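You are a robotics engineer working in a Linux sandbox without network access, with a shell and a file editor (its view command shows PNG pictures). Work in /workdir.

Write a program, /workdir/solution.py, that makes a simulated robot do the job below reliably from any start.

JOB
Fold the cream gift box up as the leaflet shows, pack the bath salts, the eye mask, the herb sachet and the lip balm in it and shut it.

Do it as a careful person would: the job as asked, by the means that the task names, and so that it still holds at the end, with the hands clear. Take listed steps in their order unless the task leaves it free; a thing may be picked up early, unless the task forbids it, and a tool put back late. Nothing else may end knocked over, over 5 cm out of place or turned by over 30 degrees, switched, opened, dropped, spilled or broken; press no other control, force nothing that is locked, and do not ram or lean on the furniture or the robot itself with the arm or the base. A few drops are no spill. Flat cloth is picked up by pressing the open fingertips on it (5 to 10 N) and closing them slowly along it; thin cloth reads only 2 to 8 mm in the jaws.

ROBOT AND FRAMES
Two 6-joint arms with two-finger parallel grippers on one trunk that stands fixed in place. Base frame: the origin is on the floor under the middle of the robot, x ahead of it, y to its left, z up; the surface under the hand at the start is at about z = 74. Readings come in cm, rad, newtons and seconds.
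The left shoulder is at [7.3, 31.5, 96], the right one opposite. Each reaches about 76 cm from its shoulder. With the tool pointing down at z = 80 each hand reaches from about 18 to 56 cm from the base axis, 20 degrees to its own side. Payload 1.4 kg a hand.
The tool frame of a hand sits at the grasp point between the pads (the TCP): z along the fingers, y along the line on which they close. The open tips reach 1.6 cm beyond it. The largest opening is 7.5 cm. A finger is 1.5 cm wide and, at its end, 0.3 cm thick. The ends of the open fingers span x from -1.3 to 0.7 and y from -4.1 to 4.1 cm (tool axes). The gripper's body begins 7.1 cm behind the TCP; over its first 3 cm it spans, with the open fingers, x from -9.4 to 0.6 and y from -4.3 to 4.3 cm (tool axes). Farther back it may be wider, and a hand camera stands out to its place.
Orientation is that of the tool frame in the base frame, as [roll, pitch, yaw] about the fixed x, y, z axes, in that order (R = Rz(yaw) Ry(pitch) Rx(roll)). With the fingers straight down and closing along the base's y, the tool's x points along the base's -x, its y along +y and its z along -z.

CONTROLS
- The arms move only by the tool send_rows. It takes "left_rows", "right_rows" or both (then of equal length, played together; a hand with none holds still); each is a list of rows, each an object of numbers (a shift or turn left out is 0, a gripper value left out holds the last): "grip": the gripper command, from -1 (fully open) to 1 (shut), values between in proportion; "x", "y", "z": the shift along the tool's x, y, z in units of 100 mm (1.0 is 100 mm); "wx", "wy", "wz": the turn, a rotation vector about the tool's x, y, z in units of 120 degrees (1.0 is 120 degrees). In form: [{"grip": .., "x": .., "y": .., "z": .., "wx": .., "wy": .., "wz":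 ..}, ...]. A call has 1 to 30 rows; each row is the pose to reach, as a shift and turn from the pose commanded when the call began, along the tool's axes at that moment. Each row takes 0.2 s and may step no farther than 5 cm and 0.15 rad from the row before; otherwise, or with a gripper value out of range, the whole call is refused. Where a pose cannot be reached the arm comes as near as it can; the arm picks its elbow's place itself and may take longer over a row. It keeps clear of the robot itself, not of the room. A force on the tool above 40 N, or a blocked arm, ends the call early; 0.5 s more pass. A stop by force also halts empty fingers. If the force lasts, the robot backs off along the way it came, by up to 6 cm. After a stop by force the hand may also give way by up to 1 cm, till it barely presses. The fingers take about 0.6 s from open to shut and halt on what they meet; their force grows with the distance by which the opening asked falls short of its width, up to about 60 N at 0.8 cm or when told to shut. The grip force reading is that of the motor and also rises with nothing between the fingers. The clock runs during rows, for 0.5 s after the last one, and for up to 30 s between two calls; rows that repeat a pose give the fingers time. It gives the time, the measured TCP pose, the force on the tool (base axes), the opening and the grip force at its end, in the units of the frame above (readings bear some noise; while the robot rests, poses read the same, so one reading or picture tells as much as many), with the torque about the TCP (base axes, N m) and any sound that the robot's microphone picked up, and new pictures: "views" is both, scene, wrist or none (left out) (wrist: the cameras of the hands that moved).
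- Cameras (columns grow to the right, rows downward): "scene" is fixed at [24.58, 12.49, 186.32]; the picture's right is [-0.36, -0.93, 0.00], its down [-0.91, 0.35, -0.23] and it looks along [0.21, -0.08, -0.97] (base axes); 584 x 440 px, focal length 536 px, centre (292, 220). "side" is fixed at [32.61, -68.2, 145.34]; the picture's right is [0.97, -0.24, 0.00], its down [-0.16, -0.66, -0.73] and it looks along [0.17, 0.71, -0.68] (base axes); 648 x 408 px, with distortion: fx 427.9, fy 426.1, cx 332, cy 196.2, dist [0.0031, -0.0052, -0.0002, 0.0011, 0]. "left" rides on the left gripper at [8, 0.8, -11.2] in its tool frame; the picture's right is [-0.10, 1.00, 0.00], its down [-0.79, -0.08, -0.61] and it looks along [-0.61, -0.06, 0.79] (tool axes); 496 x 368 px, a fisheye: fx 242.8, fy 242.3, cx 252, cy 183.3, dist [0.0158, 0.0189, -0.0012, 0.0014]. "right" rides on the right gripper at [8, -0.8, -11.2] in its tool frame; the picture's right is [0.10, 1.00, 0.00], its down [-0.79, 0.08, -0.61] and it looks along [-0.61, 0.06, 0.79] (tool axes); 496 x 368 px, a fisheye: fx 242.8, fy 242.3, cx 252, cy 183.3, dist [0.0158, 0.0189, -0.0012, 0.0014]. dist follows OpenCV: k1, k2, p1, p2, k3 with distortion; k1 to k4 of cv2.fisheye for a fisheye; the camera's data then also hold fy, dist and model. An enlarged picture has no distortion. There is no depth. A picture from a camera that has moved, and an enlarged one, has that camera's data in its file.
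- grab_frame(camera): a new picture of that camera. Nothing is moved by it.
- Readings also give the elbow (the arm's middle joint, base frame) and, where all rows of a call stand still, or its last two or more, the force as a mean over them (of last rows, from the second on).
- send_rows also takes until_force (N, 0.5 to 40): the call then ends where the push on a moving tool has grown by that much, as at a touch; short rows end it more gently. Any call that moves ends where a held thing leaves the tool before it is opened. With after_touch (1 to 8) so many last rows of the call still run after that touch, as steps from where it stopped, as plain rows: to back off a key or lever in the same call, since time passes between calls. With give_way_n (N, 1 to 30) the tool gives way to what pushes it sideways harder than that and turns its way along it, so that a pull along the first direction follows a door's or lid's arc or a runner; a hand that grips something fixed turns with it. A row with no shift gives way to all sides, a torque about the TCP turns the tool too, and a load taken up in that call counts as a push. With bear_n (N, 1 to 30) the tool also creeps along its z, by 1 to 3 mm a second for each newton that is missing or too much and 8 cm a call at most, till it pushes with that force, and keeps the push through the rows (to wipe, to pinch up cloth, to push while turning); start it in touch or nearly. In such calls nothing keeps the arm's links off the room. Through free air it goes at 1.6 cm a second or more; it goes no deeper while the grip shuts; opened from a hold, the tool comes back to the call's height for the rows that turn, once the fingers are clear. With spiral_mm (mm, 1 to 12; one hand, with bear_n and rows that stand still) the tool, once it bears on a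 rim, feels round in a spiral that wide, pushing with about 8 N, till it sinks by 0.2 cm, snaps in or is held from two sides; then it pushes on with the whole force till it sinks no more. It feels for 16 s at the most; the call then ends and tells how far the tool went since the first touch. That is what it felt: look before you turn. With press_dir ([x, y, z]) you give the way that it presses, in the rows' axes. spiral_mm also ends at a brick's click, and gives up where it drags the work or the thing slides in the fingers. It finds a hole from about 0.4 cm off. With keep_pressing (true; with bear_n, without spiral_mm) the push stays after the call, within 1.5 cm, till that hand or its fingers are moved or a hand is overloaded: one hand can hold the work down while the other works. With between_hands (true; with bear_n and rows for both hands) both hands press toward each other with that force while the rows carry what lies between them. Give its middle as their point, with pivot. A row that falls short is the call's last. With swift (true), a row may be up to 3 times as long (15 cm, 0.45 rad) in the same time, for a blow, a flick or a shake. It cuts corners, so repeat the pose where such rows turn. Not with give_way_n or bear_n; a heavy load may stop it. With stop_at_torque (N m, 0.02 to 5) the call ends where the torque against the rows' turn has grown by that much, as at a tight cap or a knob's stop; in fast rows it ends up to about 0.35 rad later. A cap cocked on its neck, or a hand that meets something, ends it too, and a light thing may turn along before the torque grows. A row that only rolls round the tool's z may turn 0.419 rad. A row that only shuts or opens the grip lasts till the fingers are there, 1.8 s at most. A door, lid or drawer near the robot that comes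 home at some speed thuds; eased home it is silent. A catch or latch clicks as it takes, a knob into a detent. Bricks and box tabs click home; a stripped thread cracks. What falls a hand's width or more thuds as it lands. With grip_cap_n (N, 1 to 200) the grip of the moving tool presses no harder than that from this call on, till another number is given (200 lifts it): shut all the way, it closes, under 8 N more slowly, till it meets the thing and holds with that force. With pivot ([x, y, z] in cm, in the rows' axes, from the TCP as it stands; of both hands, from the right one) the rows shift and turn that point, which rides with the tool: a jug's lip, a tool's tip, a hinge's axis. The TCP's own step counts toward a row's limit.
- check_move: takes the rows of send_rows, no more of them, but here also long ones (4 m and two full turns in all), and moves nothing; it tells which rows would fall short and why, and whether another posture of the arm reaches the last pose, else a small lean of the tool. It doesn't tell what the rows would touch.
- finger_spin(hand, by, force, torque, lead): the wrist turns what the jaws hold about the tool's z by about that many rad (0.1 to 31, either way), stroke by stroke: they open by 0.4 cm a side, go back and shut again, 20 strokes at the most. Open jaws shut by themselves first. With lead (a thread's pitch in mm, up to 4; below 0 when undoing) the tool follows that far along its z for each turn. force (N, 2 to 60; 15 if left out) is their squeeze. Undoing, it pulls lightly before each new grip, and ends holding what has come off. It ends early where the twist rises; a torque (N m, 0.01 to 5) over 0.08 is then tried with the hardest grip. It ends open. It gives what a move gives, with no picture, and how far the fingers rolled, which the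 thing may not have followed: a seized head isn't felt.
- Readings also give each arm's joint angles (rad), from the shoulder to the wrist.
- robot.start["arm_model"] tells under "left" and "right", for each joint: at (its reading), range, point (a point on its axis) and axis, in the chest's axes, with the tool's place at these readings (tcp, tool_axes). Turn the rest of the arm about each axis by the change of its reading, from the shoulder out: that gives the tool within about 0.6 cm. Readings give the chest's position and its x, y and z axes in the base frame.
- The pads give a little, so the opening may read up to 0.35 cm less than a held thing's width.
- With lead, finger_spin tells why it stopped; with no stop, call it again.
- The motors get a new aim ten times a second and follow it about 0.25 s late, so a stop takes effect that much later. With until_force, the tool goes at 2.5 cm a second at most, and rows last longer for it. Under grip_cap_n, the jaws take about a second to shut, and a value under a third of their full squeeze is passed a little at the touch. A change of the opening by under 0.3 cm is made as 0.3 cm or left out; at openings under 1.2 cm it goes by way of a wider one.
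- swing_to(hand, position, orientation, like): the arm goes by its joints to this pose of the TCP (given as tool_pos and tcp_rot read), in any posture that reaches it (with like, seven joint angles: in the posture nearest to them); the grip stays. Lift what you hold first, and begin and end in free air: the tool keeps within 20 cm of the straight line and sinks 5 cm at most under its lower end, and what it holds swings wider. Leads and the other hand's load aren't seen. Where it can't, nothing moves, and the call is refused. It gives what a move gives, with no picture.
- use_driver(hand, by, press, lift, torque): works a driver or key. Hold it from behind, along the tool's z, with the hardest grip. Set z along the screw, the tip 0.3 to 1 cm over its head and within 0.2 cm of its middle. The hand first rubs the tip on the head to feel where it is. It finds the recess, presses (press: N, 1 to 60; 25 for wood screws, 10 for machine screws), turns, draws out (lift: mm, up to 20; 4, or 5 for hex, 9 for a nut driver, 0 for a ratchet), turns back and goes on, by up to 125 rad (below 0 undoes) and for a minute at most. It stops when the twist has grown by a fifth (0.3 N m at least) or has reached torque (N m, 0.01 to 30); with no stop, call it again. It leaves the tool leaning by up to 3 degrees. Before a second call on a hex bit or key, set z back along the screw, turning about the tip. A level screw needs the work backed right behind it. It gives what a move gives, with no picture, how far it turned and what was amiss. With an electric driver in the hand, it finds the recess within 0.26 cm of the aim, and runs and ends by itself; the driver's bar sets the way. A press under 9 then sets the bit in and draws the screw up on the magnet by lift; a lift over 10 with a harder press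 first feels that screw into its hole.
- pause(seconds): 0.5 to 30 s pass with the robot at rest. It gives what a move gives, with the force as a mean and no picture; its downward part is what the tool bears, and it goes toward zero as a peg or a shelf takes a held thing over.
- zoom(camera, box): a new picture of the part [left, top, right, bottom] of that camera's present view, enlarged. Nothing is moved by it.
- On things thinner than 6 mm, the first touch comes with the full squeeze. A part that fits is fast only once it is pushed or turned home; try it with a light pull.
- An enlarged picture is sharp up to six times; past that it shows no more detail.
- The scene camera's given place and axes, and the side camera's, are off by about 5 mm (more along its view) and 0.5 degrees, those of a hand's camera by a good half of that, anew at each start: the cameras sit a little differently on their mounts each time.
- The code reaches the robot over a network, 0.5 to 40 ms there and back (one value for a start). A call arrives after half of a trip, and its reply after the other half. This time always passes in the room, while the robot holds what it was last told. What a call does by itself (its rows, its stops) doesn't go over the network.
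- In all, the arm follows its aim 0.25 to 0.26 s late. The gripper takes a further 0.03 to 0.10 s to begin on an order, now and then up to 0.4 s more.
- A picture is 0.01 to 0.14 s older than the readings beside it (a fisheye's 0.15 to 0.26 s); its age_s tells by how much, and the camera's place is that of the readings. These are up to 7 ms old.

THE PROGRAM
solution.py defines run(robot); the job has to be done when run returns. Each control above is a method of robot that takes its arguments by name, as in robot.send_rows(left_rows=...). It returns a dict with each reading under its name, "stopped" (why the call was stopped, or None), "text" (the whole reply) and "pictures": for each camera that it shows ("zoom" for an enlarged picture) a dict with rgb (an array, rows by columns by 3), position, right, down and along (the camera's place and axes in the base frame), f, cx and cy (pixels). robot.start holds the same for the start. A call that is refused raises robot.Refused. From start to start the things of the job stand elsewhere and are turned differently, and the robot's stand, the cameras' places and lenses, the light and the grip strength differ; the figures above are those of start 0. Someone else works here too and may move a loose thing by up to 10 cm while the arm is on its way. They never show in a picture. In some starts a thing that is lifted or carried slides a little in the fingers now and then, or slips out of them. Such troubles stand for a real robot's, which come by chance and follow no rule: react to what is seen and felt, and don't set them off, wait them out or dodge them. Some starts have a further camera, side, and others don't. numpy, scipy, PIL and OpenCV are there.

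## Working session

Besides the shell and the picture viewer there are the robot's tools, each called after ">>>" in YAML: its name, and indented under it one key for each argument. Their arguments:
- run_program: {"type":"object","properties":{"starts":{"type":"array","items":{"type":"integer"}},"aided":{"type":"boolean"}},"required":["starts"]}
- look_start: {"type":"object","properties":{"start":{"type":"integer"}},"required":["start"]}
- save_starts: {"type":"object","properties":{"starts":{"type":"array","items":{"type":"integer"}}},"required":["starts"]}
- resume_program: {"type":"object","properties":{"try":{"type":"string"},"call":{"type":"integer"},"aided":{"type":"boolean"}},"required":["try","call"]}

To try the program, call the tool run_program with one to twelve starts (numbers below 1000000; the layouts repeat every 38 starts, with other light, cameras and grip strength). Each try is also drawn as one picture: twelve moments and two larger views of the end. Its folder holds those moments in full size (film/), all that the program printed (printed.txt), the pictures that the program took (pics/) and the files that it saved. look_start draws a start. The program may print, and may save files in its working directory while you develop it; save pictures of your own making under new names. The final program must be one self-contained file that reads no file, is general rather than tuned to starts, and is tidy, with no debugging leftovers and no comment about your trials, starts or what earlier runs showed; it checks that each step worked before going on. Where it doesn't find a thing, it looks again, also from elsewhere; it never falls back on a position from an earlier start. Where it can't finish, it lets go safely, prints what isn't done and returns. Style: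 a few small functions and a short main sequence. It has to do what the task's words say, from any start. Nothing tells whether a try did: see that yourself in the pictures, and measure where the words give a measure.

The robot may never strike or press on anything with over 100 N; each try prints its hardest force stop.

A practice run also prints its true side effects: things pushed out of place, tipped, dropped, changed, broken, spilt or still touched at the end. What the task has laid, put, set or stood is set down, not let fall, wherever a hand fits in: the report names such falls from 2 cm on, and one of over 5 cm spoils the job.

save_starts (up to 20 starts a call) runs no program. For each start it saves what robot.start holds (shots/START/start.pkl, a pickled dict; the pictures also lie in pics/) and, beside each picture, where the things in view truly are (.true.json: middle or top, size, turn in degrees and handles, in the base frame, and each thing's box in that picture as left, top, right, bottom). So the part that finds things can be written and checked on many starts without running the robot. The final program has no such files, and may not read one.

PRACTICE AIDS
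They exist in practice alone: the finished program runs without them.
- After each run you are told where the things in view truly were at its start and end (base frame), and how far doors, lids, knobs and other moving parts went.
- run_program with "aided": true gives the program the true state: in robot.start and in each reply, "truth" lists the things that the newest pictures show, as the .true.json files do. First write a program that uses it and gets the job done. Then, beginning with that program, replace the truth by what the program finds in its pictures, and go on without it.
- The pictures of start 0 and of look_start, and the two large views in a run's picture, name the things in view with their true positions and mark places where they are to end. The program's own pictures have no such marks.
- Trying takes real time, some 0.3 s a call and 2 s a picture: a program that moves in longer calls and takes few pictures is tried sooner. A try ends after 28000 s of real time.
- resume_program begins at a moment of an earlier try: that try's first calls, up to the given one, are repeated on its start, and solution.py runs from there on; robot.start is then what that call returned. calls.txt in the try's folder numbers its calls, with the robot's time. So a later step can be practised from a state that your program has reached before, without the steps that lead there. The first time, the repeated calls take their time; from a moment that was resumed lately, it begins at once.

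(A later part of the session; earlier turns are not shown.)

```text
truly, parts that move: cream gift box front wall turns from 90 (shut) to 0 (open) degrees: -0 at the start, -1.7 to 90.5 on the way, 89.5 at the end; cream gift box wall top turns from 90 (shut) to 0 (open) degrees: -0 at the start, -0.1 to 81.1 on the way, 80.8 at the end; cream gift box inner wall turns from 90 (shut) to 0 (open) degrees: 0 at the start, 0 to 124.9 on the way, 98.3 at the end; cream gift box right front ear turns from 90 (shut) to 0 (open) degrees: -0 at the start, -9.1 to 149.8 on the way, 89.6 at the end; cream gift box right side turns from 90 (shut) to 0 (open) degrees: -0 at the start, -0 to 138.9 on the way, 89.7 at the end; cream gift box left front ear turns from 90 (shut) to 0 (open) degrees: -0 at the start, -7.1 to 148.9 on the way, 89.6 at the end; cream gift box left side turns from 90 (shut) to 0 (open) degrees: -0 at the start, -0 to 138 on the way, 89.7 at the end; cream gift box back wall turns from 90 (shut) to 0 (open) degrees: -0 at the start, -1.6 to 90.5 on the way, 87.6 at the end
== survey 0 t=0
== ready 29 t=55
== sides 189 t=364
== ears 307 t=604
== up 376 t=736
== front 476 t=902
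== back 518 t=985
== lid 592 t=1141
== check 592 t=1141
== pack 695 t=1280
== shut 770 t=1395
== home 782 t=1424

start 542: the program ran to its end; ended at 1314 s after 754 calls; force stops 0; side effects: none; picture: runs/108_start542/film.png
truly, at the start (base frame, cm): cream gift box middle [42.8, -19.5, 74.1], turned -176.0 degrees; bath salts middle [58.3, 3.0, 76.2], turned 45.0 degrees; cream gift box inside top [42.9, -19.6, 74.3], turned -176.0 degrees; eye mask middle [53.5, 8.9, 76.1], turned 40.0 degrees; herb sachet middle [43.3, 20.1, 76.1], turned 39.0 degrees; lip balm middle [48.1, 14.2, 76.2], turned 46.0 degrees; cream gift box right side middle [31.8, -20.3, 74.1], turned to 0.0 degrees (shut 90.0, open 0.0); cream gift box right front ear middle [31.0, -9.8, 74.1], turned to -0.0 degrees (shut 90.0, open 0.0); cream gift box right back ear middle [32.5, -30.6, 74.1], turned to 0.0 degrees (shut 90.0, open 0.0); cream gift box front wall middle [42.1, -9.1, 74.1], turned to -0.0 degrees (shut 90.0, open 0.0); cream gift box wall top middle [41.9, -6.3, 74.1], turned to -0.0 degrees (shut 90.0, open 0.0); cream gift box inner wall middle [41.7, -3.6, 74.1], turned to 0.0 degrees (shut 90.0, open 0.0); cream gift box back wall middle [43.6, -29.8, 74.1], turned to -0.0 degrees (shut 90.0, open 0.0); cream gift box right lid wing middle [34.3, -40.7, 74.1], turned to 0.0 degrees (shut 90.0, open 0.0); cream gift box left side middle [53.9, -18.6, 74.1], turned to 0.0 degrees (shut 90.0, open 0.0); cream gift box left front ear middle [53.1, -8.2, 74.1], turned to -0.0 degrees (shut 90.0, open 0.0)
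truly, at the end (base frame, cm): cream gift box middle [41.7, -8.4, 74.1], turned 139.0 degrees; bath salts middle [42.3, -13.1, 75.3], turned -41.0 degrees; cream gift box inside top [41.6, -8.5, 74.3], turned 139.0 degrees; eye mask middle [46.5, -8.9, 75.2], turned -41.0 degrees; herb sachet middle [40.9, -3.9, 75.2], turned -42.0 degrees; lip balm middle [36.8, -8.9, 75.3], turned -42.0 degrees; cream gift box left back ear middle [41.2, -18.0, 76.6], turned to 89.4 degrees (shut 90.0, open 0.0); cream gift box back wall middle [36.4, -14.4, 76.6], turned to 87.6 degrees (shut 90.0, open 0.0); cream gift box right back ear middle [32.2, -10.3, 76.6], turned to 89.4 degrees (shut 90.0, open 0.0); cream gift box left lid wing middle [47.6, -14.2, 76.8], turned to 88.8 degrees (shut 90.0, open 0.0); cream gift box lid middle [41.2, -8.9, 78.7], turned to 95.0 degrees (shut 90.0, open 0.0); cream gift box left side middle [48.2, -14.1, 76.6], turned to 89.7 degrees (shut 90.0, open 0.0); cream gift box right lid wing middle [35.1, -3.3, 76.8], turned to 88.0 degrees (shut 90.0, open 0.0)
truly, parts that move: cream gift box right side turns from 90 (shut) to 0 (open) degrees: 0 at the start, -0.1 to 138.8 on the way, 89.7 at the end; cream gift box right front ear turns from 90 (shut) to 0 (open) degrees: -0 at the start, -8.9 to 150.3 on the way, 89.6 at the end; cream gift box right back ear turns from 90 (shut) to 0 (open) degrees: 0 at the start, -8.9 to 148.4 on the way, 89.4 at the end; cream gift box front wall turns from 90 (shut) to 0 (open) degrees: -0 at the start, -3.7 to 90.6 on the way, 89.5 at the end; cream gift box wall top turns from 90 (shut) to 0 (open) degrees: -0 at the start, -0.3 to 80.8 on the way, 80.5 at the end; cream gift box inner wall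 turns from 90 (shut) to 0 (open) degrees: 0 at the start, 0 to 121.8 on the way, 98.6 at the end; cream gift box back wall turns from 90 (shut) to 0 (open) degrees: -0 at the start, -1.6 to 90.5 on the way, 87.6 at the end; cream gift box right lid wing turns from 90 (shut) to 0 (open) degrees: 0 at the start, 0 to 152.8 on the way, 88 at the end
== survey 0 t=0
== ready 29 t=47
== sides 162 t=242
== ears 258 t=445
== up 329 t=572
== front 444 t=761
== back 478 t=829
== lid 558 t=1009
== check 558 t=1009
== pack 665 t=1168
== shut 741 t=1284
== home 754 t=1314

start 543: the program ran to its end; ended at 1343 s after 760 calls; force stops 0; side effects: none; picture: runs/108_start543/film.png
truly, at the start (base frame, cm): cream gift box middle [33.0, -10.9, 74.1], turned 165.0 degrees; bath salts middle [34.1, 39.1, 76.2], turned -174.0 degrees; cream gift box inside top [33.0, -11.1, 74.3], turned 165.0 degrees; eye mask middle [34.0, 31.5, 76.1], turned -179.0 degrees; herb sachet middle [34.8, 16.3, 76.1], turned 180.0 degrees; lip balm middle [34.8, 23.9, 76.2], turned -173.0 degrees; cream gift box right front ear middle [25.1, 2.1, 74.1], turned to -0.0 degrees (shut 90.0, open 0.0); gift board middle [34.6, 27.7, 74.6], turned -177.0 degrees; cream gift box front wall middle [35.8, -0.9, 74.1], turned to -0.0 degrees (shut 90.0, open 0.0); cream gift box right side middle [22.3, -8.0, 74.1], turned to -0.0 degrees (shut 90.0, open 0.0); cream gift box wall top middle [36.5, 1.8, 74.1], turned to -0.0 degrees (shut 90.0, open 0.0); cream gift box inner wall middle [37.2, 4.4, 74.1], turned to 0.0 degrees (shut 90.0, open 0.0); cream gift box right back ear middle [19.6, -18.0, 74.1], turned to 0.0 degrees (shut 90.0, open 0.0); cream gift box left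 front ear middle [46.5, -3.7, 74.1], turned to -0.0 degrees (shut 90.0, open 0.0); cream gift box back wall middle [30.3, -21.0, 74.1], turned to -0.0 degrees (shut 90.0, open 0.0); cream gift box left side middle [43.8, -13.9, 74.1], turned to 0.0 degrees (shut 90.0, open 0.0)
truly, at the end (base frame, cm): cream gift box middle [41.8, -8.2, 74.1], turned 142.0 degrees; bath salts middle [40.6, -3.2, 75.3], turned 142.0 degrees; cream gift box inside top [41.7, -8.3, 74.3], turned 142.0 degrees; eye mask middle [46.3, -8.0, 75.2], turned 141.0 degrees; gift board middle [34.7, 27.7, 74.6], turned -177.0 degrees; cream gift box left back ear middle [41.9, -17.8, 76.6], turned to 89.5 degrees (shut 90.0, open 0.0); cream gift box back wall middle [36.9, -14.5, 76.6], turned to 87.6 degrees (shut 90.0, open 0.0); cream gift box right back ear middle [32.5, -10.6, 76.6], turned to 89.6 degrees (shut 90.0, open 0.0); cream gift box lid middle [41.4, -8.8, 78.7], turned to 95.0 degrees (shut 90.0, open 0.0); cream gift box left lid wing middle [48.1, -13.6, 76.8], turned to 88.8 degrees (shut 90.0, open 0.0); cream gift box left side middle [48.7, -13.5, 76.6], turned to 89.7 degrees (shut 90.0, open 0.0); cream gift box right lid wing middle [35.0, -3.5, 76.8], turned to 88.8 degrees (shut 90.0, open 0.0)
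truly, parts that move: cream gift box right front ear turns from 90 (shut) to 0 (open) degrees: -0 at the start, -6.8 to 154 on the way, 89.6 at the end; cream gift box front wall turns from 90 (shut) to 0 (open) degrees: -0 at the start, -1 to 90.6 on the way, 89.5 at the end; cream gift box right side turns from 90 (shut) to 0 (open) degrees: -0 at the start, -0 to 137.8 on the way, 89.7 at the end; cream gift box wall top turns from 90 (shut) to 0 (open) degrees: -0 at the start, -0.3 to 79.9 on the way, 79.1 at the end; cream gift box inner wall turns from 90 (shut) to 0 (open) degrees: 0 at the start, 0 to 136.3 on the way, 99.9 at the end; cream gift box right back ear turns from 90 (shut) to 0 (open) degrees: 0 at the start, -6.8 to 149.8 on the way, 89.6 at the end; cream gift box left front ear turns from 90 (shut) to 0 (open) degrees: -0 at the start, -8.4 to 144.9 on the way, 89.6 at the end; cream gift box back wall turns from 90 (shut) to 0 (open) degrees: -0 at the start, -4.8 to 90.5 on the way, 87.6 at the end
== survey 0 t=0
== ready 29 t=54
== sides 187 t=296
== ears 274 t=488
== up 340 t=610
== front 457 t=822
== back 490 t=891
== lid 564 t=1046
== check 564 t=1046
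== pack 673 t=1197
== shut 748 t=1314
== home 760 t=1343

start 546: the program ran to its end; ended at 1708 s after 918 calls; force stops 1, the hardest at 40 N; side effects: none; picture: runs/108_start546/film.png
truly, at the start (base frame, cm): cream gift box middle [35.9, -18.1, 74.1], turned -176.0 degrees; bath salts middle [63.8, 8.5, 76.2], turned 78.0 degrees; cream gift box inside top [35.9, -18.3, 74.3], turned -176.0 degrees; eye mask middle [56.6, 10.9, 76.1], turned 73.0 degrees; herb sachet middle [41.9, 14.9, 76.1], turned 72.0 degrees; lip balm middle [49.1, 12.5, 76.2], turned 79.0 degrees; cream gift box front wall middle [35.1, -7.7, 74.1], turned to -0.0 degrees (shut 90.0, open 0.0); cream gift box right front ear middle [24.0, -8.4, 74.1], turned to -0.0 degrees (shut 90.0, open 0.0); cream gift box wall top middle [34.9, -5.0, 74.1], turned to -0.0 degrees (shut 90.0, open 0.0); cream gift box right side middle [24.8, -18.9, 74.1], turned to 0.0 degrees (shut 90.0, open 0.0); cream gift box inner wall middle [34.7, -2.2, 74.1], turned to 0.0 degrees (shut 90.0, open 0.0); cream gift box left front ear middle [46.2, -6.8, 74.1], turned to -0.0 degrees (shut 90.0, open 0.0); cream gift box left side middle [47.0, -17.3, 74.1], turned to 0.0 degrees (shut 90.0, open 0.0); cream gift box back wall middle [36.6, -28.5, 74.1], turned to -0.0 degrees (shut 90.0, open 0.0); cream gift box right back ear middle [25.6, -29.2, 74.1], turned to 0.0 degrees (shut 90.0, open 0.0); cream gift box left back ear middle [47.7, -27.6, 74.1], turned to 0.0 degrees (shut 90.0, open 0.0)
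truly, at the end (base frame, cm): cream gift box middle [37.2, -9.2, 74.1], turned 178.0 degrees; bath salts middle [40.9, -6.1, 75.3], turned 179.0 degrees; cream gift box inside top [37.2, -9.4, 74.3], turned 178.0 degrees; eye mask middle [33.4, -12.6, 75.2], turned -2.0 degrees; herb sachet middle [40.8, -12.6, 75.2], turned -2.0 degrees; lip balm middle [33.6, -6.3, 75.3], turned 178.0 degrees; cream gift box right back ear middle [31.1, -16.6, 76.6], turned to 89.4 degrees (shut 90.0, open 0.0); cream gift box back wall middle [36.9, -17.2, 76.6], turned to 87.6 degrees (shut 90.0, open 0.0); cream gift box left back ear middle [42.9, -17.0, 76.6], turned to 89.4 degrees (shut 90.0, open 0.0); cream gift box right lid wing middle [29.0, -9.4, 76.8], turned to 87.9 degrees (shut 90.0, open 0.0); cream gift box lid middle [37.2, -9.9, 78.7], turned to 95.0 degrees (shut 90.0, open 0.0); cream gift box right side middle [28.6, -8.9, 76.6], turned to 89.7 degrees (shut 90.0, open 0.0); cream gift box left lid wing middle [45.5, -10.0, 76.8], turned to 88.3 degrees (shut 90.0, open 0.0); cream gift box left side middle [45.9, -9.6, 76.6], turned to 89.7 degrees (shut 90.0, open 0.0)
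truly, parts that move: cream gift box front wall turns from 90 (shut) to 0 (open) degrees: -0 at the start, -1.4 to 90.5 on the way, 89.5 at the end; cream gift box right front ear turns from 90 (shut) to 0 (open) degrees: -0 at the start, -5.5 to 151.8 on the way, 89.6 at the end; cream gift box wall top turns from 90 (shut) to 0 (open) degrees: -0 at the start, -0.2 to 80.2 on the way, 79.8 at the end; cream gift box right side turns from 90 (shut) to 0 (open) degrees: 0 at the start, 0 to 137.2 on the way, 89.7 at the end; cream gift box inner wall turns from 90 (shut) to 0 (open) degrees: 0 at the start, 0 to 126.9 on the way, 99.2 at the end; cream gift box left front ear turns from 90 (shut) to 0 (open) degrees: -0 at the start, -9.5 to 132.2 on the way, 89.6 at the end; cream gift box left side turns from 90 (shut) to 0 (open) degrees: 0 at the start, 0 to 139.1 on the way, 89.7 at the end; cream gift box back wall turns from 90 (shut) to 0 (open) degrees: -0 at the start, -1.7 to 90.5 on the way, 87.6 at the end
== survey 0 t=0
== ready 29 t=51
== sides 280 t=554
== ears 387 t=794
== up 458 t=932
== front 562 t=1106
== back 597 t=1176
== lid 669 t=1339
== check 669 t=1339
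== pack 814 t=1542
== shut 906 t=1679
== home 918 t=1708

start 548: the program ran to its end; ended at 1410 s after 837 calls; force stops 0; side effects: none; picture: runs/108_start548/film.png
truly, at the start (base frame, cm): cream gift box middle [45.7, -14.6, 74.1], turned 173.0 degrees; bath salts middle [65.8, 10.7, 76.2], turned 49.0 degrees; cream gift box inside top [45.6, -14.8, 74.3], turned 173.0 degrees; eye mask middle [60.7, 16.3, 76.1], turned 44.0 degrees; herb sachet middle [49.8, 26.9, 76.1], turned 43.0 degrees; lip balm middle [54.9, 21.3, 76.2], turned 50.0 degrees; cream gift box right side middle [34.6, -13.4, 74.1], turned to -0.0 degrees (shut 90.0, open 0.0); cream gift box right front ear middle [35.8, -2.9, 74.1], turned to -0.0 degrees (shut 90.0, open 0.0); cream gift box front wall middle [46.8, -4.3, 74.1], turned to -0.0 degrees (shut 90.0, open 0.0); cream gift box right back ear middle [33.5, -23.6, 74.1], turned to 0.0 degrees (shut 90.0, open 0.0); cream gift box wall top middle [47.2, -1.5, 74.1], turned to -0.0 degrees (shut 90.0, open 0.0); cream gift box inner wall middle [47.5, 1.2, 74.1], turned to 0.0 degrees (shut 90.0, open 0.0); cream gift box back wall middle [44.5, -24.9, 74.1], turned to -0.0 degrees (shut 90.0, open 0.0); cream gift box left side middle [56.7, -15.9, 74.1], turned to 0.0 degrees (shut 90.0, open 0.0); cream gift box left front ear middle [57.9, -5.5, 74.1], turned to -0.0 degrees (shut 90.0, open 0.0); cream gift box right lid wing middle [33.3, -33.9, 74.1], turned to 0.0 degrees (shut 90.0, open 0.0)
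truly, at the end (base frame, cm): cream gift box middle [37.9, -9.6, 74.1], turned 180.0 degrees; bath salts middle [41.4, -6.5, 75.3], turned 0.0 degrees; cream gift box inside top [37.9, -9.8, 74.3], turned 180.0 degrees; eye mask middle [41.0, -12.9, 75.2], turned 0.0 degrees; herb sachet middle [33.7, -6.5, 75.2], turned -1.0 degrees; lip balm middle [34.1, -12.7, 75.3], turned -1.0 degrees; cream gift box right back ear middle [32.0, -17.2, 76.6], turned to 89.4 degrees (shut 90.0, open 0.0); cream gift box back wall middle [37.9, -17.6, 76.6], turned to 87.6 degrees (shut 90.0, open 0.0); cream gift box left back ear middle [43.8, -17.2, 76.6], turned to 89.4 degrees (shut 90.0, open 0.0); cream gift box right lid wing middle [29.6, -10.1, 76.8], turned to 87.9 degrees (shut 90.0, open 0.0); cream gift box right side middle [29.2, -9.6, 76.6], turned to 89.7 degrees (shut 90.0, open 0.0); cream gift box lid middle [37.9, -10.3, 78.7], turned to 95.0 degrees (shut 90.0, open 0.0); cream gift box left lid wing middle [46.2, -10.1, 76.8], turned to 87.9 degrees (shut 90.0, open 0.0); cream gift box left side middle [46.6, -9.6, 76.6], turned to 89.7 degrees (shut 90.0, open 0.0); gift board middle [57.7, 18.6, 74.6], turned 46.0 degrees
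truly, parts that move: cream gift box right side turns from 90 (shut) to 0 (open) degrees: -0 at the start, -1.1 to 138 on the way, 89.7 at the end; cream gift box right front ear turns from 90 (shut) to 0 (open) degrees: -0 at the start, -7.2 to 154.7 on the way, 89.6 at the end; cream gift box front wall turns from 90 (shut) to 0 (open) degrees: -0 at the start, -1.5 to 91.4 on the way, 89.5 at the end; cream gift box right back ear turns from 90 (shut) to 0 (open) degrees: 0 at the start, -7.1 to 149.5 on the way, 89.4 at the end; cream gift box wall top turns from 90 (shut) to 0 (open) degrees: -0 at the start, -0.3 to 80.3 on the way, 79 at the end; cream gift box inner wall turns from 90 (shut) to 0 (open) degrees: 0 at the start, 0 to 135 on the way, 100 at the end; cream gift box back wall turns from 90 (shut) to 0 (open) degrees: -0 at the start, -3.6 to 90.5 on the way, 87.6 at the end; cream gift box left side turns from 90 (shut) to 0 (open) degrees: 0 at the start, 0 to 136.5 on the way, 89.7 at the end
== survey 0 t=0
== ready 29 t=49
== sides 157 t=235
== ears 259 t=444
== up 313 t=537
== front 472 t=806
== back 506 t=874
== lid 581 t=1031
== check 581 t=1031
== pack 724 t=1225
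== shut 828 t=1384
== home 837 t=1410

start 549: the program ran to its end; ended at 1391 s after 800 calls; force stops 0; side effects: none; picture: runs/108_start549/film.png
truly, at the start (base frame, cm): cream gift box middle [38.4, -18.6, 74.1], turned -159.0 degrees; bath salts middle [35.7, 18.9, 76.2], turned -98.0 degrees; cream gift box inside top [38.5, -18.8, 74.3], turned -159.0 degrees; eye mask middle [43.1, 17.1, 76.1], turned -103.0 degrees; herb sachet middle [58.0, 14.1, 76.1], turned -104.0 degrees; lip balm middle [50.7, 16.0, 76.2], turned -97.0 degrees; cream gift box front wall middle [34.7, -8.9, 74.1], turned to -0.0 degrees (shut 90.0, open 0.0); cream gift box right side middle [28.0, -22.6, 74.1], turned to 0.0 degrees (shut 90.0, open 0.0); cream gift box back wall middle [42.1, -28.3, 74.1], turned to -0.0 degrees (shut 90.0, open 0.0); cream gift box left side middle [48.8, -14.7, 74.1], turned to 0.0 degrees (shut 90.0, open 0.0); cream gift box wall top middle [33.7, -6.3, 74.1], turned to -0.0 degrees (shut 90.0, open 0.0); cream gift box right front ear middle [24.3, -12.7, 74.1], turned to -0.0 degrees (shut 90.0, open 0.0); cream gift box right back ear middle [31.7, -32.2, 74.1], turned to 0.0 degrees (shut 90.0, open 0.0); cream gift box left front ear middle [45.1, -4.9, 74.1], turned to -0.0 degrees (shut 90.0, open 0.0); cream gift box inner wall middle [32.8, -3.8, 74.1], turned to 0.0 degrees (shut 90.0, open 0.0); cream gift box left back ear middle [52.4, -24.4, 74.1], turned to 0.0 degrees (shut 90.0, open 0.0)
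truly, at the end (base frame, cm): cream gift box middle [38.0, -10.3, 74.1], turned 178.0 degrees; bath salts middle [41.1, -14.2, 75.3], turned 177.0 degrees; cream gift box inside top [38.0, -10.4, 74.3], turned 178.0 degrees; eye mask middle [33.9, -6.8, 75.2], turned -2.0 degrees; herb sachet middle [34.1, -13.3, 75.2], turned 178.0 degrees; lip balm middle [42.2, -7.5, 75.3], turned -4.0 degrees; cream gift box right back ear middle [31.8, -17.7, 76.6], turned to 89.4 degrees (shut 90.0, open 0.0); cream gift box back wall middle [37.7, -18.3, 76.6], turned to 87.6 degrees (shut 90.0, open 0.0); cream gift box left back ear middle [43.7, -18.0, 76.6], turned to 89.4 degrees (shut 90.0, open 0.0); cream gift box right lid wing middle [29.7, -10.5, 76.8], turned to 87.9 degrees (shut 90.0, open 0.0); cream gift box right side middle [29.3, -10.0, 76.6], turned to 89.7 degrees (shut 90.0, open 0.0); cream gift box lid middle [38.0, -11.0, 78.7], turned to 95.0 degrees (shut 90.0, open 0.0); gift board middle [47.2, 16.7, 74.6], turned -101.0 degrees; cream gift box left lid wing middle [46.2, -11.0, 76.8], turned to 87.9 degrees (shut 90.0, open 0.0); cream gift box left side middle [46.6, -10.5, 76.6], turned to 89.7 degrees (shut 90.0, open 0.0)
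truly, parts that move: cream gift box front wall turns from 90 (shut) to 0 (open) degrees: -0 at the start, -7.3 to 90.6 on the way, 89.5 at the end; cream gift box right side turns from 90 (shut) to 0 (open) degrees: 0 at the start, 0 to 137.3 on the way, 89.7 at the end; cream gift box back wall turns from 90 (shut) to 0 (open) degrees: -0 at the start, -1.6 to 90.5 on the way, 87.6 at the end; cream gift box left side turns from 90 (shut) to 0 (open) degrees: 0 at the start, 0 to 139.3 on the way, 89.7 at the end; cream gift box wall top turns from 90 (shut) to 0 (open) degrees: -0 at the start, -0.2 to 81.7 on the way, 81.3 at the end; cream gift box right front ear turns from 90 (shut) to 0 (open) degrees: -0 at the start, -5.7 to 151.4 on the way, 89.6 at the end; cream gift box right back ear turns from 90 (shut) to 0 (open) degrees: 0 at the start, -5.6 to 146.4 on the way, 89.4 at the end; cream gift box left front ear turns from 90 (shut) to 0 (open) degrees: -0 at the start, -9.8 to 132.5 on the way, 89.6 at the end
== survey 0 t=0
== ready 29 t=48
== sides 176 t=274
== ears 289 t=505
== up 357 t=632
== front 456 t=794
== back 490 t=861
== lid 566 t=1022
== check 566 t=1022
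== pack 688 t=1209
== shut 786 t=1359
== home 800 t=1391

start 556: the program ran to its end; ended at 1571 s after 904 calls; force stops 0; side effects: none; picture: runs/108_start556/film.png
truly, at the start (base frame, cm): cream gift box middle [53.6, -25.0, 74.1], turned 148.0 degrees; bath salts middle [50.0, 8.5, 76.2], turned -87.0 degrees; cream gift box inside top [53.5, -25.2, 74.3], turned 148.0 degrees; eye mask middle [57.6, 8.2, 76.1], turned -92.0 degrees; herb sachet middle [72.8, 8.2, 76.1], turned -93.0 degrees; lip balm middle [65.2, 8.6, 76.2], turned -86.0 degrees; cream gift box right back ear middle [38.7, -27.9, 74.1], turned to 0.0 degrees (shut 90.0, open 0.0); cream gift box right side middle [44.2, -19.1, 74.1], turned to 0.0 degrees (shut 90.0, open 0.0); cream gift box right lid wing middle [34.2, -37.1, 74.1], turned to 0.0 degrees (shut 90.0, open 0.0); cream gift box right front ear middle [49.8, -10.2, 74.1], turned to -0.0 degrees (shut 90.0, open 0.0); cream gift box back wall middle [48.1, -33.8, 74.1], turned to -0.0 degrees (shut 90.0, open 0.0); cream gift box lid middle [42.9, -42.2, 74.1], turned to -0.0 degrees (shut 90.0, open 0.0); cream gift box front wall middle [59.1, -16.2, 74.1], turned to -0.0 degrees (shut 90.0, open 0.0); cream gift box wall top middle [60.6, -13.9, 74.1], turned to -0.0 degrees (shut 90.0, open 0.0); cream gift box lid flap middle [37.9, -50.1, 74.1], turned to 0.0 degrees (shut 90.0, open 0.0); cream gift box inner wall middle [62.1, -11.5, 74.1], turned to -0.0 degrees (shut 90.0, open 0.0)
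truly, at the end (base frame, cm): cream gift box middle [43.8, -9.2, 74.1], turned 179.0 degrees; bath salts middle [40.4, -12.3, 75.3], turned -2.0 degrees; cream gift box inside top [43.8, -9.4, 74.3], turned 179.0 degrees; eye mask middle [40.1, -5.9, 75.2], turned -2.0 degrees; herb sachet middle [47.9, -6.2, 75.2], turned -1.0 degrees; lip balm middle [47.7, -12.3, 75.3], turned -2.0 degrees; cream gift box right back ear middle [37.7, -16.7, 76.6], turned to 89.4 degrees (shut 90.0, open 0.0); cream gift box back wall middle [43.6, -17.3, 76.6], turned to 87.6 degrees (shut 90.0, open 0.0); cream gift box right lid wing middle [35.5, -9.6, 76.8], turned to 87.9 degrees (shut 90.0, open 0.0); cream gift box right side middle [35.1, -9.1, 76.6], turned to 89.7 degrees (shut 90.0, open 0.0); cream gift box left back ear middle [49.5, -17.0, 76.6], turned to 89.4 degrees (shut 90.0, open 0.0); cream gift box lid middle [43.8, -10.0, 78.7], turned to 95.0 degrees (shut 90.0, open 0.0)
truly, parts that move: cream gift box right back ear turns from 90 (shut) to 0 (open) degrees: 0 at the start, -14.7 to 150.4 on the way, 89.4 at the end; cream gift box right side turns from 90 (shut) to 0 (open) degrees: 0 at the start, 0 to 141.6 on the way, 89.7 at the end; cream gift box right lid wing turns from 90 (shut) to 0 (open) degrees: 0 at the start, 0 to 143.4 on the way, 87.9 at the end; cream gift box right front ear turns from 90 (shut) to 0 (open) degrees: -0 at the start, -14.7 to 144.2 on the way, 89.6 at the end; cream gift box back wall turns from 90 (shut) to 0 (open) degrees: -0 at the start, -1.6 to 90.5 on the way, 87.6 at the end; cream gift box lid turns from 90 (shut) to 0 (open) degrees: -0 at the start, -1.7 to 95 on the way, 95 at the end; cream gift box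 front wall turns from 90 (shut) to 0 (open) degrees: -0 at the start, -5 to 90.6 on the way, 89.4 at the end; cream gift box wall top turns from 90 (shut) to 0 (open) degrees: -0 at the start, -0.2 to 84.3 on the way, 84 at the end
== survey 0 t=0
== ready 29 t=48
== sides 197 t=306
== ears 311 t=550
== up 382 t=686
== front 508 t=913
== back 559 t=1004
== lid 667 t=1215
== check 667 t=1215
== pack 801 t=1397
== shut 892 t=1542
== home 904 t=1571

start 577: the program ran to its end; ended at 1317 s after 773 calls; force stops 0; side effects: none; picture: runs/108_start577/film.png
truly, at the start (base frame, cm): cream gift box middle [51.0, -16.0, 74.1], turned 176.0 degrees; bath salts middle [51.1, 16.9, 76.2], turned -62.0 degrees; cream gift box inside top [51.0, -16.2, 74.3], turned 176.0 degrees; eye mask middle [58.2, 19.7, 76.1], turned -67.0 degrees; herb sachet middle [71.9, 26.2, 76.1], turned -68.0 degrees; lip balm middle [64.9, 23.3, 76.2], turned -61.0 degrees; cream gift box right side middle [40.0, -15.2, 74.1], turned to 0.0 degrees (shut 90.0, open 0.0); cream gift box right front ear middle [40.7, -4.7, 74.1], turned to -0.0 degrees (shut 90.0, open 0.0); cream gift box right back ear middle [39.2, -25.5, 74.1], turned to 0.0 degrees (shut 90.0, open 0.0); cream gift box front wall middle [51.8, -5.7, 74.1], turned to -0.0 degrees (shut 90.0, open 0.0); gift board middle [61.4, 21.7, 74.6], turned -65.0 degrees; cream gift box wall top middle [52.0, -2.9, 74.1], turned to -0.0 degrees (shut 90.0, open 0.0); cream gift box inner wall middle [52.2, -0.1, 74.1], turned to 0.0 degrees (shut 90.0, open 0.0); cream gift box back wall middle [50.3, -26.4, 74.1], turned to -0.0 degrees (shut 90.0, open 0.0); cream gift box right lid wing middle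 [39.5, -35.8, 74.1], turned to 0.0 degrees (shut 90.0, open 0.0); cream gift box lid middle [49.6, -36.2, 74.1], turned to 0.0 degrees (shut 90.0, open 0.0)
truly, at the end (base frame, cm): cream gift box middle [36.9, -9.2, 74.1], turned 180.0 degrees; bath salts middle [32.5, -12.4, 75.3], turned -1.0 degrees; cream gift box inside top [36.9, -9.4, 74.3], turned 180.0 degrees; eye mask middle [39.6, -12.5, 75.2], turned 7.0 degrees; herb sachet middle [33.4, -5.7, 75.2], turned -1.0 degrees; lip balm middle [41.4, -6.1, 75.3], turned 0.0 degrees; cream gift box right back ear middle [30.9, -16.8, 76.6], turned to 89.4 degrees (shut 90.0, open 0.0); cream gift box back wall middle [36.8, -17.2, 76.6], turned to 87.6 degrees (shut 90.0, open 0.0); cream gift box left back ear middle [42.7, -16.8, 76.6], turned to 89.4 degrees (shut 90.0, open 0.0); cream gift box right lid wing middle [28.6, -9.6, 76.8], turned to 87.9 degrees (shut 90.0, open 0.0); cream gift box right side middle [28.2, -9.2, 76.6], turned to 89.7 degrees (shut 90.0, open 0.0); cream gift box lid middle [36.9, -9.9, 78.7], turned to 95.0 degrees (shut 90.0, open 0.0); cream gift box left lid wing middle [45.1, -9.7, 76.8], turned to 88.1 degrees (shut 90.0, open 0.0); cream gift box left side middle [45.5, -9.2, 76.6], turned to 89.7 degrees (shut 90.0, open 0.0)
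truly, parts that move: cream gift box right side turns from 90 (shut) to 0 (open) degrees: 0 at the start, -0.2 to 138.4 on the way, 89.7 at the end; cream gift box right front ear turns from 90 (shut) to 0 (open) degrees: -0 at the start, -8.1 to 148.8 on the way, 89.6 at the end; cream gift box right back ear turns from 90 (shut) to 0 (open) degrees: 0 at the start, -8.1 to 147.8 on the way, 89.4 at the end; cream gift box front wall turns from 90 (shut) to 0 (open) degrees: -0 at the start, -2.7 to 90.6 on the way, 89.5 at the end; cream gift box wall top turns from 90 (shut) to 0 (open) degrees: -0 at the start, -0.2 to 80.3 on the way, 80 at the end; cream gift box inner wall turns from 90 (shut) to 0 (open) degrees: 0 at the start, 0 to 122.6 on the way, 99 at the end; cream gift box back wall turns from 90 (shut) to 0 (open) degrees: -0 at the start, -1.6 to 90.5 on the way, 87.6 at the end; cream gift box right lid wing turns from 90 (shut) to 0 (open) degrees: 0 at the start, 0 to 151.8 on the way, 87.9 at the end
== survey 0 t=0
== ready 29 t=49
== sides 162 t=247
== ears 273 t=478
== up 342 t=605
== front 439 t=771
== back 473 t=839
== lid 544 t=990
== check 544 t=990
== pack 672 t=1153
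== shut 764 t=1291
== home 773 t=1317

start 563: the program ran to its end; ended at 1393 s after 829 calls; force stops 0; side effects: none; picture: runs/108_start563/film.png
truly, at the start (base frame, cm): cream gift box middle [52.5, -17.8, 74.1], turned 39.0 degrees; bath salts middle [50.3, 17.4, 76.2], turned -81.0 degrees; cream gift box inside top [52.4, -17.7, 74.3], turned 39.0 degrees; eye mask middle [57.9, 17.8, 76.1], turned -86.0 degrees; herb sachet middle [73.0, 19.4, 76.1], turned -87.0 degrees; lip balm middle [65.4, 19.0, 76.2], turned -80.0 degrees; cream gift box left lid wing middle [31.8, -8.1, 74.1], turned to 0.0 degrees (shut 90.0, open 0.0); cream gift box left back ear middle [37.4, -16.7, 74.1], turned to 0.0 degrees (shut 90.0, open 0.0); cream gift box lid flap middle [34.0, 5.3, 74.1], turned to 0.0 degrees (shut 90.0, open 0.0); cream gift box lid middle [39.9, -2.0, 74.1], turned to 0.0 degrees (shut 90.0, open 0.0); cream gift box back wall middle [46.0, -9.7, 74.1], turned to -0.0 degrees (shut 90.0, open 0.0); cream gift box left side middle [43.8, -24.8, 74.1], turned to -0.0 degrees (shut 90.0, open 0.0); cream gift box right lid wing middle [47.5, 4.5, 74.1], turned to 0.0 degrees (shut 90.0, open 0.0); cream gift box right back ear middle [54.7, -2.8, 74.1], turned to 0.0 degrees (shut 90.0, open 0.0); gift board middle [61.6, 18.6, 74.6], turned -84.0 degrees; cream gift box left front ear middle [50.4, -33.0, 74.1], turned to -0.0 degrees (shut 90.0, open 0.0)
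truly, at the end (base frame, cm): cream gift box middle [43.2, -8.6, 74.1], turned 145.0 degrees; bath salts middle [38.0, -9.1, 75.3], turned -35.0 degrees; cream gift box inside top [43.1, -8.8, 74.3], turned 145.0 degrees; eye mask middle [44.5, -13.4, 75.2], turned -36.0 degrees; herb sachet middle [48.1, -8.1, 75.2], turned -36.0 degrees; lip balm middle [42.2, -4.0, 75.3], turned -36.0 degrees; cream gift box left back ear middle [43.6, -18.2, 76.6], turned to 89.5 degrees (shut 90.0, open 0.0); cream gift box back wall middle [38.5, -15.1, 76.6], turned to 87.6 degrees (shut 90.0, open 0.0); cream gift box right back ear middle [34.0, -11.4, 76.6], turned to 89.6 degrees (shut 90.0, open 0.0); cream gift box lid middle [42.8, -9.2, 78.7], turned to 95.0 degrees (shut 90.0, open 0.0); cream gift box left lid wing middle [49.6, -13.8, 76.8], turned to 88.6 degrees (shut 90.0, open 0.0); cream gift box left side middle [50.2, -13.6, 76.6], turned to 89.7 degrees (shut 90.0, open 0.0); cream gift box right lid wing middle [36.2, -4.2, 76.8], turned to 89.2 degrees (shut 90.0, open 0.0); cream gift box right side middle [36.1, -3.6, 76.6], turned to 89.7 degrees (shut 90.0, open 0.0)
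truly, parts that move: cream gift box left lid wing turns from 90 (shut) to 0 (open) degrees: 0 at the start, 0 to 153.7 on the way, 88.6 at the end; cream gift box left back ear turns from 90 (shut) to 0 (open) degrees: 0 at the start, -4.7 to 146.7 on the way, 89.5 at the end; cream gift box lid flap turns from 90 (shut) to 0 (open) degrees: 0 at the start, -16.6 to 112.5 on the way, 84.7 at the end; cream gift box lid turns from 90 (shut) to 0 (open) degrees: 0 at the start, -0.6 to 95 on the way, 95 at the end; cream gift box back wall turns from 90 (shut) to 0 (open) degrees: -0 at the start, -3.9 to 90.5 on the way, 87.6 at the end; cream gift box left side turns from 90 (shut) to 0 (open) degrees: -0 at the start, -0 to 136.8 on the way, 89.7 at the end; cream gift box right lid wing turns from 90 (shut) to 0 (open) degrees: 0 at the start, 0 to 155.6 on the way, 89.2 at the end; cream gift box right back ear turns from 90 (shut) to 0 (open) degrees: 0 at the start, -13.6 to 153.5 on the way, 89.6 at the end
== survey 0 t=0
== ready 29 t=48
== sides 175 t=266
== ears 281 t=488
== up 349 t=610
== front 449 t=770
== back 483 t=837
== lid 579 t=1040
== check 579 t=1040
== pack 732 t=1233
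== shut 817 t=1365
== home 829 t=1394

start 570: the program ran to its end; ended at 1319 s after 774 calls; force stops 0; side effects: none; picture: runs/108_start570/film.png
truly, at the start (base frame, cm): cream gift box middle [47.1, -4.6, 74.1], turned -178.0 degrees; bath salts middle [42.9, 35.1, 76.2], turned -132.0 degrees; cream gift box inside top [47.1, -4.8, 74.3], turned -178.0 degrees; eye mask middle [47.9, 29.4, 76.1], turned -137.0 degrees; herb sachet middle [58.7, 18.6, 76.1], turned -138.0 degrees; lip balm middle [53.6, 24.3, 76.2], turned -131.0 degrees; cream gift box right side middle [36.0, -4.9, 74.1], turned to 0.0 degrees (shut 90.0, open 0.0); cream gift box right front ear middle [35.7, 5.6, 74.1], turned to -0.0 degrees (shut 90.0, open 0.0); cream gift box right back ear middle [36.3, -15.2, 74.1], turned to 0.0 degrees (shut 90.0, open 0.0); gift board middle [50.9, 27.0, 74.6], turned -135.0 degrees; cream gift box front wall middle [46.8, 5.8, 74.1], turned to -0.0 degrees (shut 90.0, open 0.0); cream gift box back wall middle [47.4, -15.0, 74.1], turned to -0.0 degrees (shut 90.0, open 0.0); cream gift box wall top middle [46.7, 8.6, 74.1], turned to -0.0 degrees (shut 90.0, open 0.0); cream gift box right lid wing middle [37.6, -25.4, 74.1], turned to 0.0 degrees (shut 90.0, open 0.0); cream gift box inner wall middle [46.7, 11.3, 74.1], turned to 0.0 degrees (shut 90.0, open 0.0); cream gift box lid middle [47.6, -24.8, 74.1], turned to 0.0 degrees (shut 90.0, open 0.0)
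truly, at the end (base frame, cm): cream gift box middle [43.2, -8.6, 74.1], turned 144.0 degrees; bath salts middle [48.0, -8.5, 75.3], turned 145.0 degrees; cream gift box inside top [43.1, -8.8, 74.3], turned 144.0 degrees; eye mask middle [41.8, -4.1, 75.2], turned 143.0 degrees; herb sachet middle [44.2, -13.6, 75.2], turned 144.0 degrees; lip balm middle [38.2, -9.2, 75.3], turned 144.0 degrees; cream gift box left back ear middle [43.6, -18.3, 76.6], turned to 89.4 degrees (shut 90.0, open 0.0); cream gift box back wall middle [38.5, -15.1, 76.6], turned to 87.6 degrees (shut 90.0, open 0.0); cream gift box right back ear middle [34.0, -11.4, 76.6], turned to 89.5 degrees (shut 90.0, open 0.0); gift board middle [50.9, 27.0, 74.6], turned -135.0 degrees; cream gift box lid middle [42.8, -9.2, 78.7], turned to 95.0 degrees (shut 90.0, open 0.0); cream gift box left lid wing middle [49.6, -13.9, 76.8], turned to 88.7 degrees (shut 90.0, open 0.0); cream gift box left side middle [50.2, -13.7, 76.6], turned to 89.7 degrees (shut 90.0, open 0.0); cream gift box right lid wing middle [36.2, -4.2, 76.8], turned to 88.5 degrees (shut 90.0, open 0.0); cream gift box right side middle [36.2, -3.6, 76.6], turned to 89.7 degrees (shut 90.0, open 0.0)
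truly, parts that move: cream gift box right side turns from 90 (shut) to 0 (open) degrees: 0 at the start, 0 to 139.1 on the way, 89.7 at the end; cream gift box right front ear turns from 90 (shut) to 0 (open) degrees: -0 at the start, -9.4 to 144.6 on the way, 89.6 at the end; cream gift box right back ear turns from 90 (shut) to 0 (open) degrees: 0 at the start, -9.4 to 149 on the way, 89.5 at the end; cream gift box front wall turns from 90 (shut) to 0 (open) degrees: -0 at the start, -8.2 to 90.5 on the way, 89.5 at the end; cream gift box back wall turns from 90 (shut) to 0 (open) degrees: -0 at the start, -1.6 to 90.5 on the way, 87.6 at the end; cream gift box wall top turns from 90 (shut) to 0 (open) degrees: -0 at the start, -0.2 to 83.3 on the way, 82.9 at the end; cream gift box right lid wing turns from 90 (shut) to 0 (open) degrees: 0 at the start, 0 to 153 on the way, 88.5 at the end; cream gift box inner wall turns from 90 (shut) to 0 (open) degrees: 0 at the start, 0 to 121.5 on the way, 96.2 at the end
== survey 0 t=0
== ready 29 t=50
== sides 165 t=245
== ears 282 t=492
== up 333 t=577
== front 433 t=750
== back 467 t=816
== lid 550 t=991
== check 550 t=991
== pack 685 t=1176
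== shut 762 t=1291
== home 774 t=1319
```

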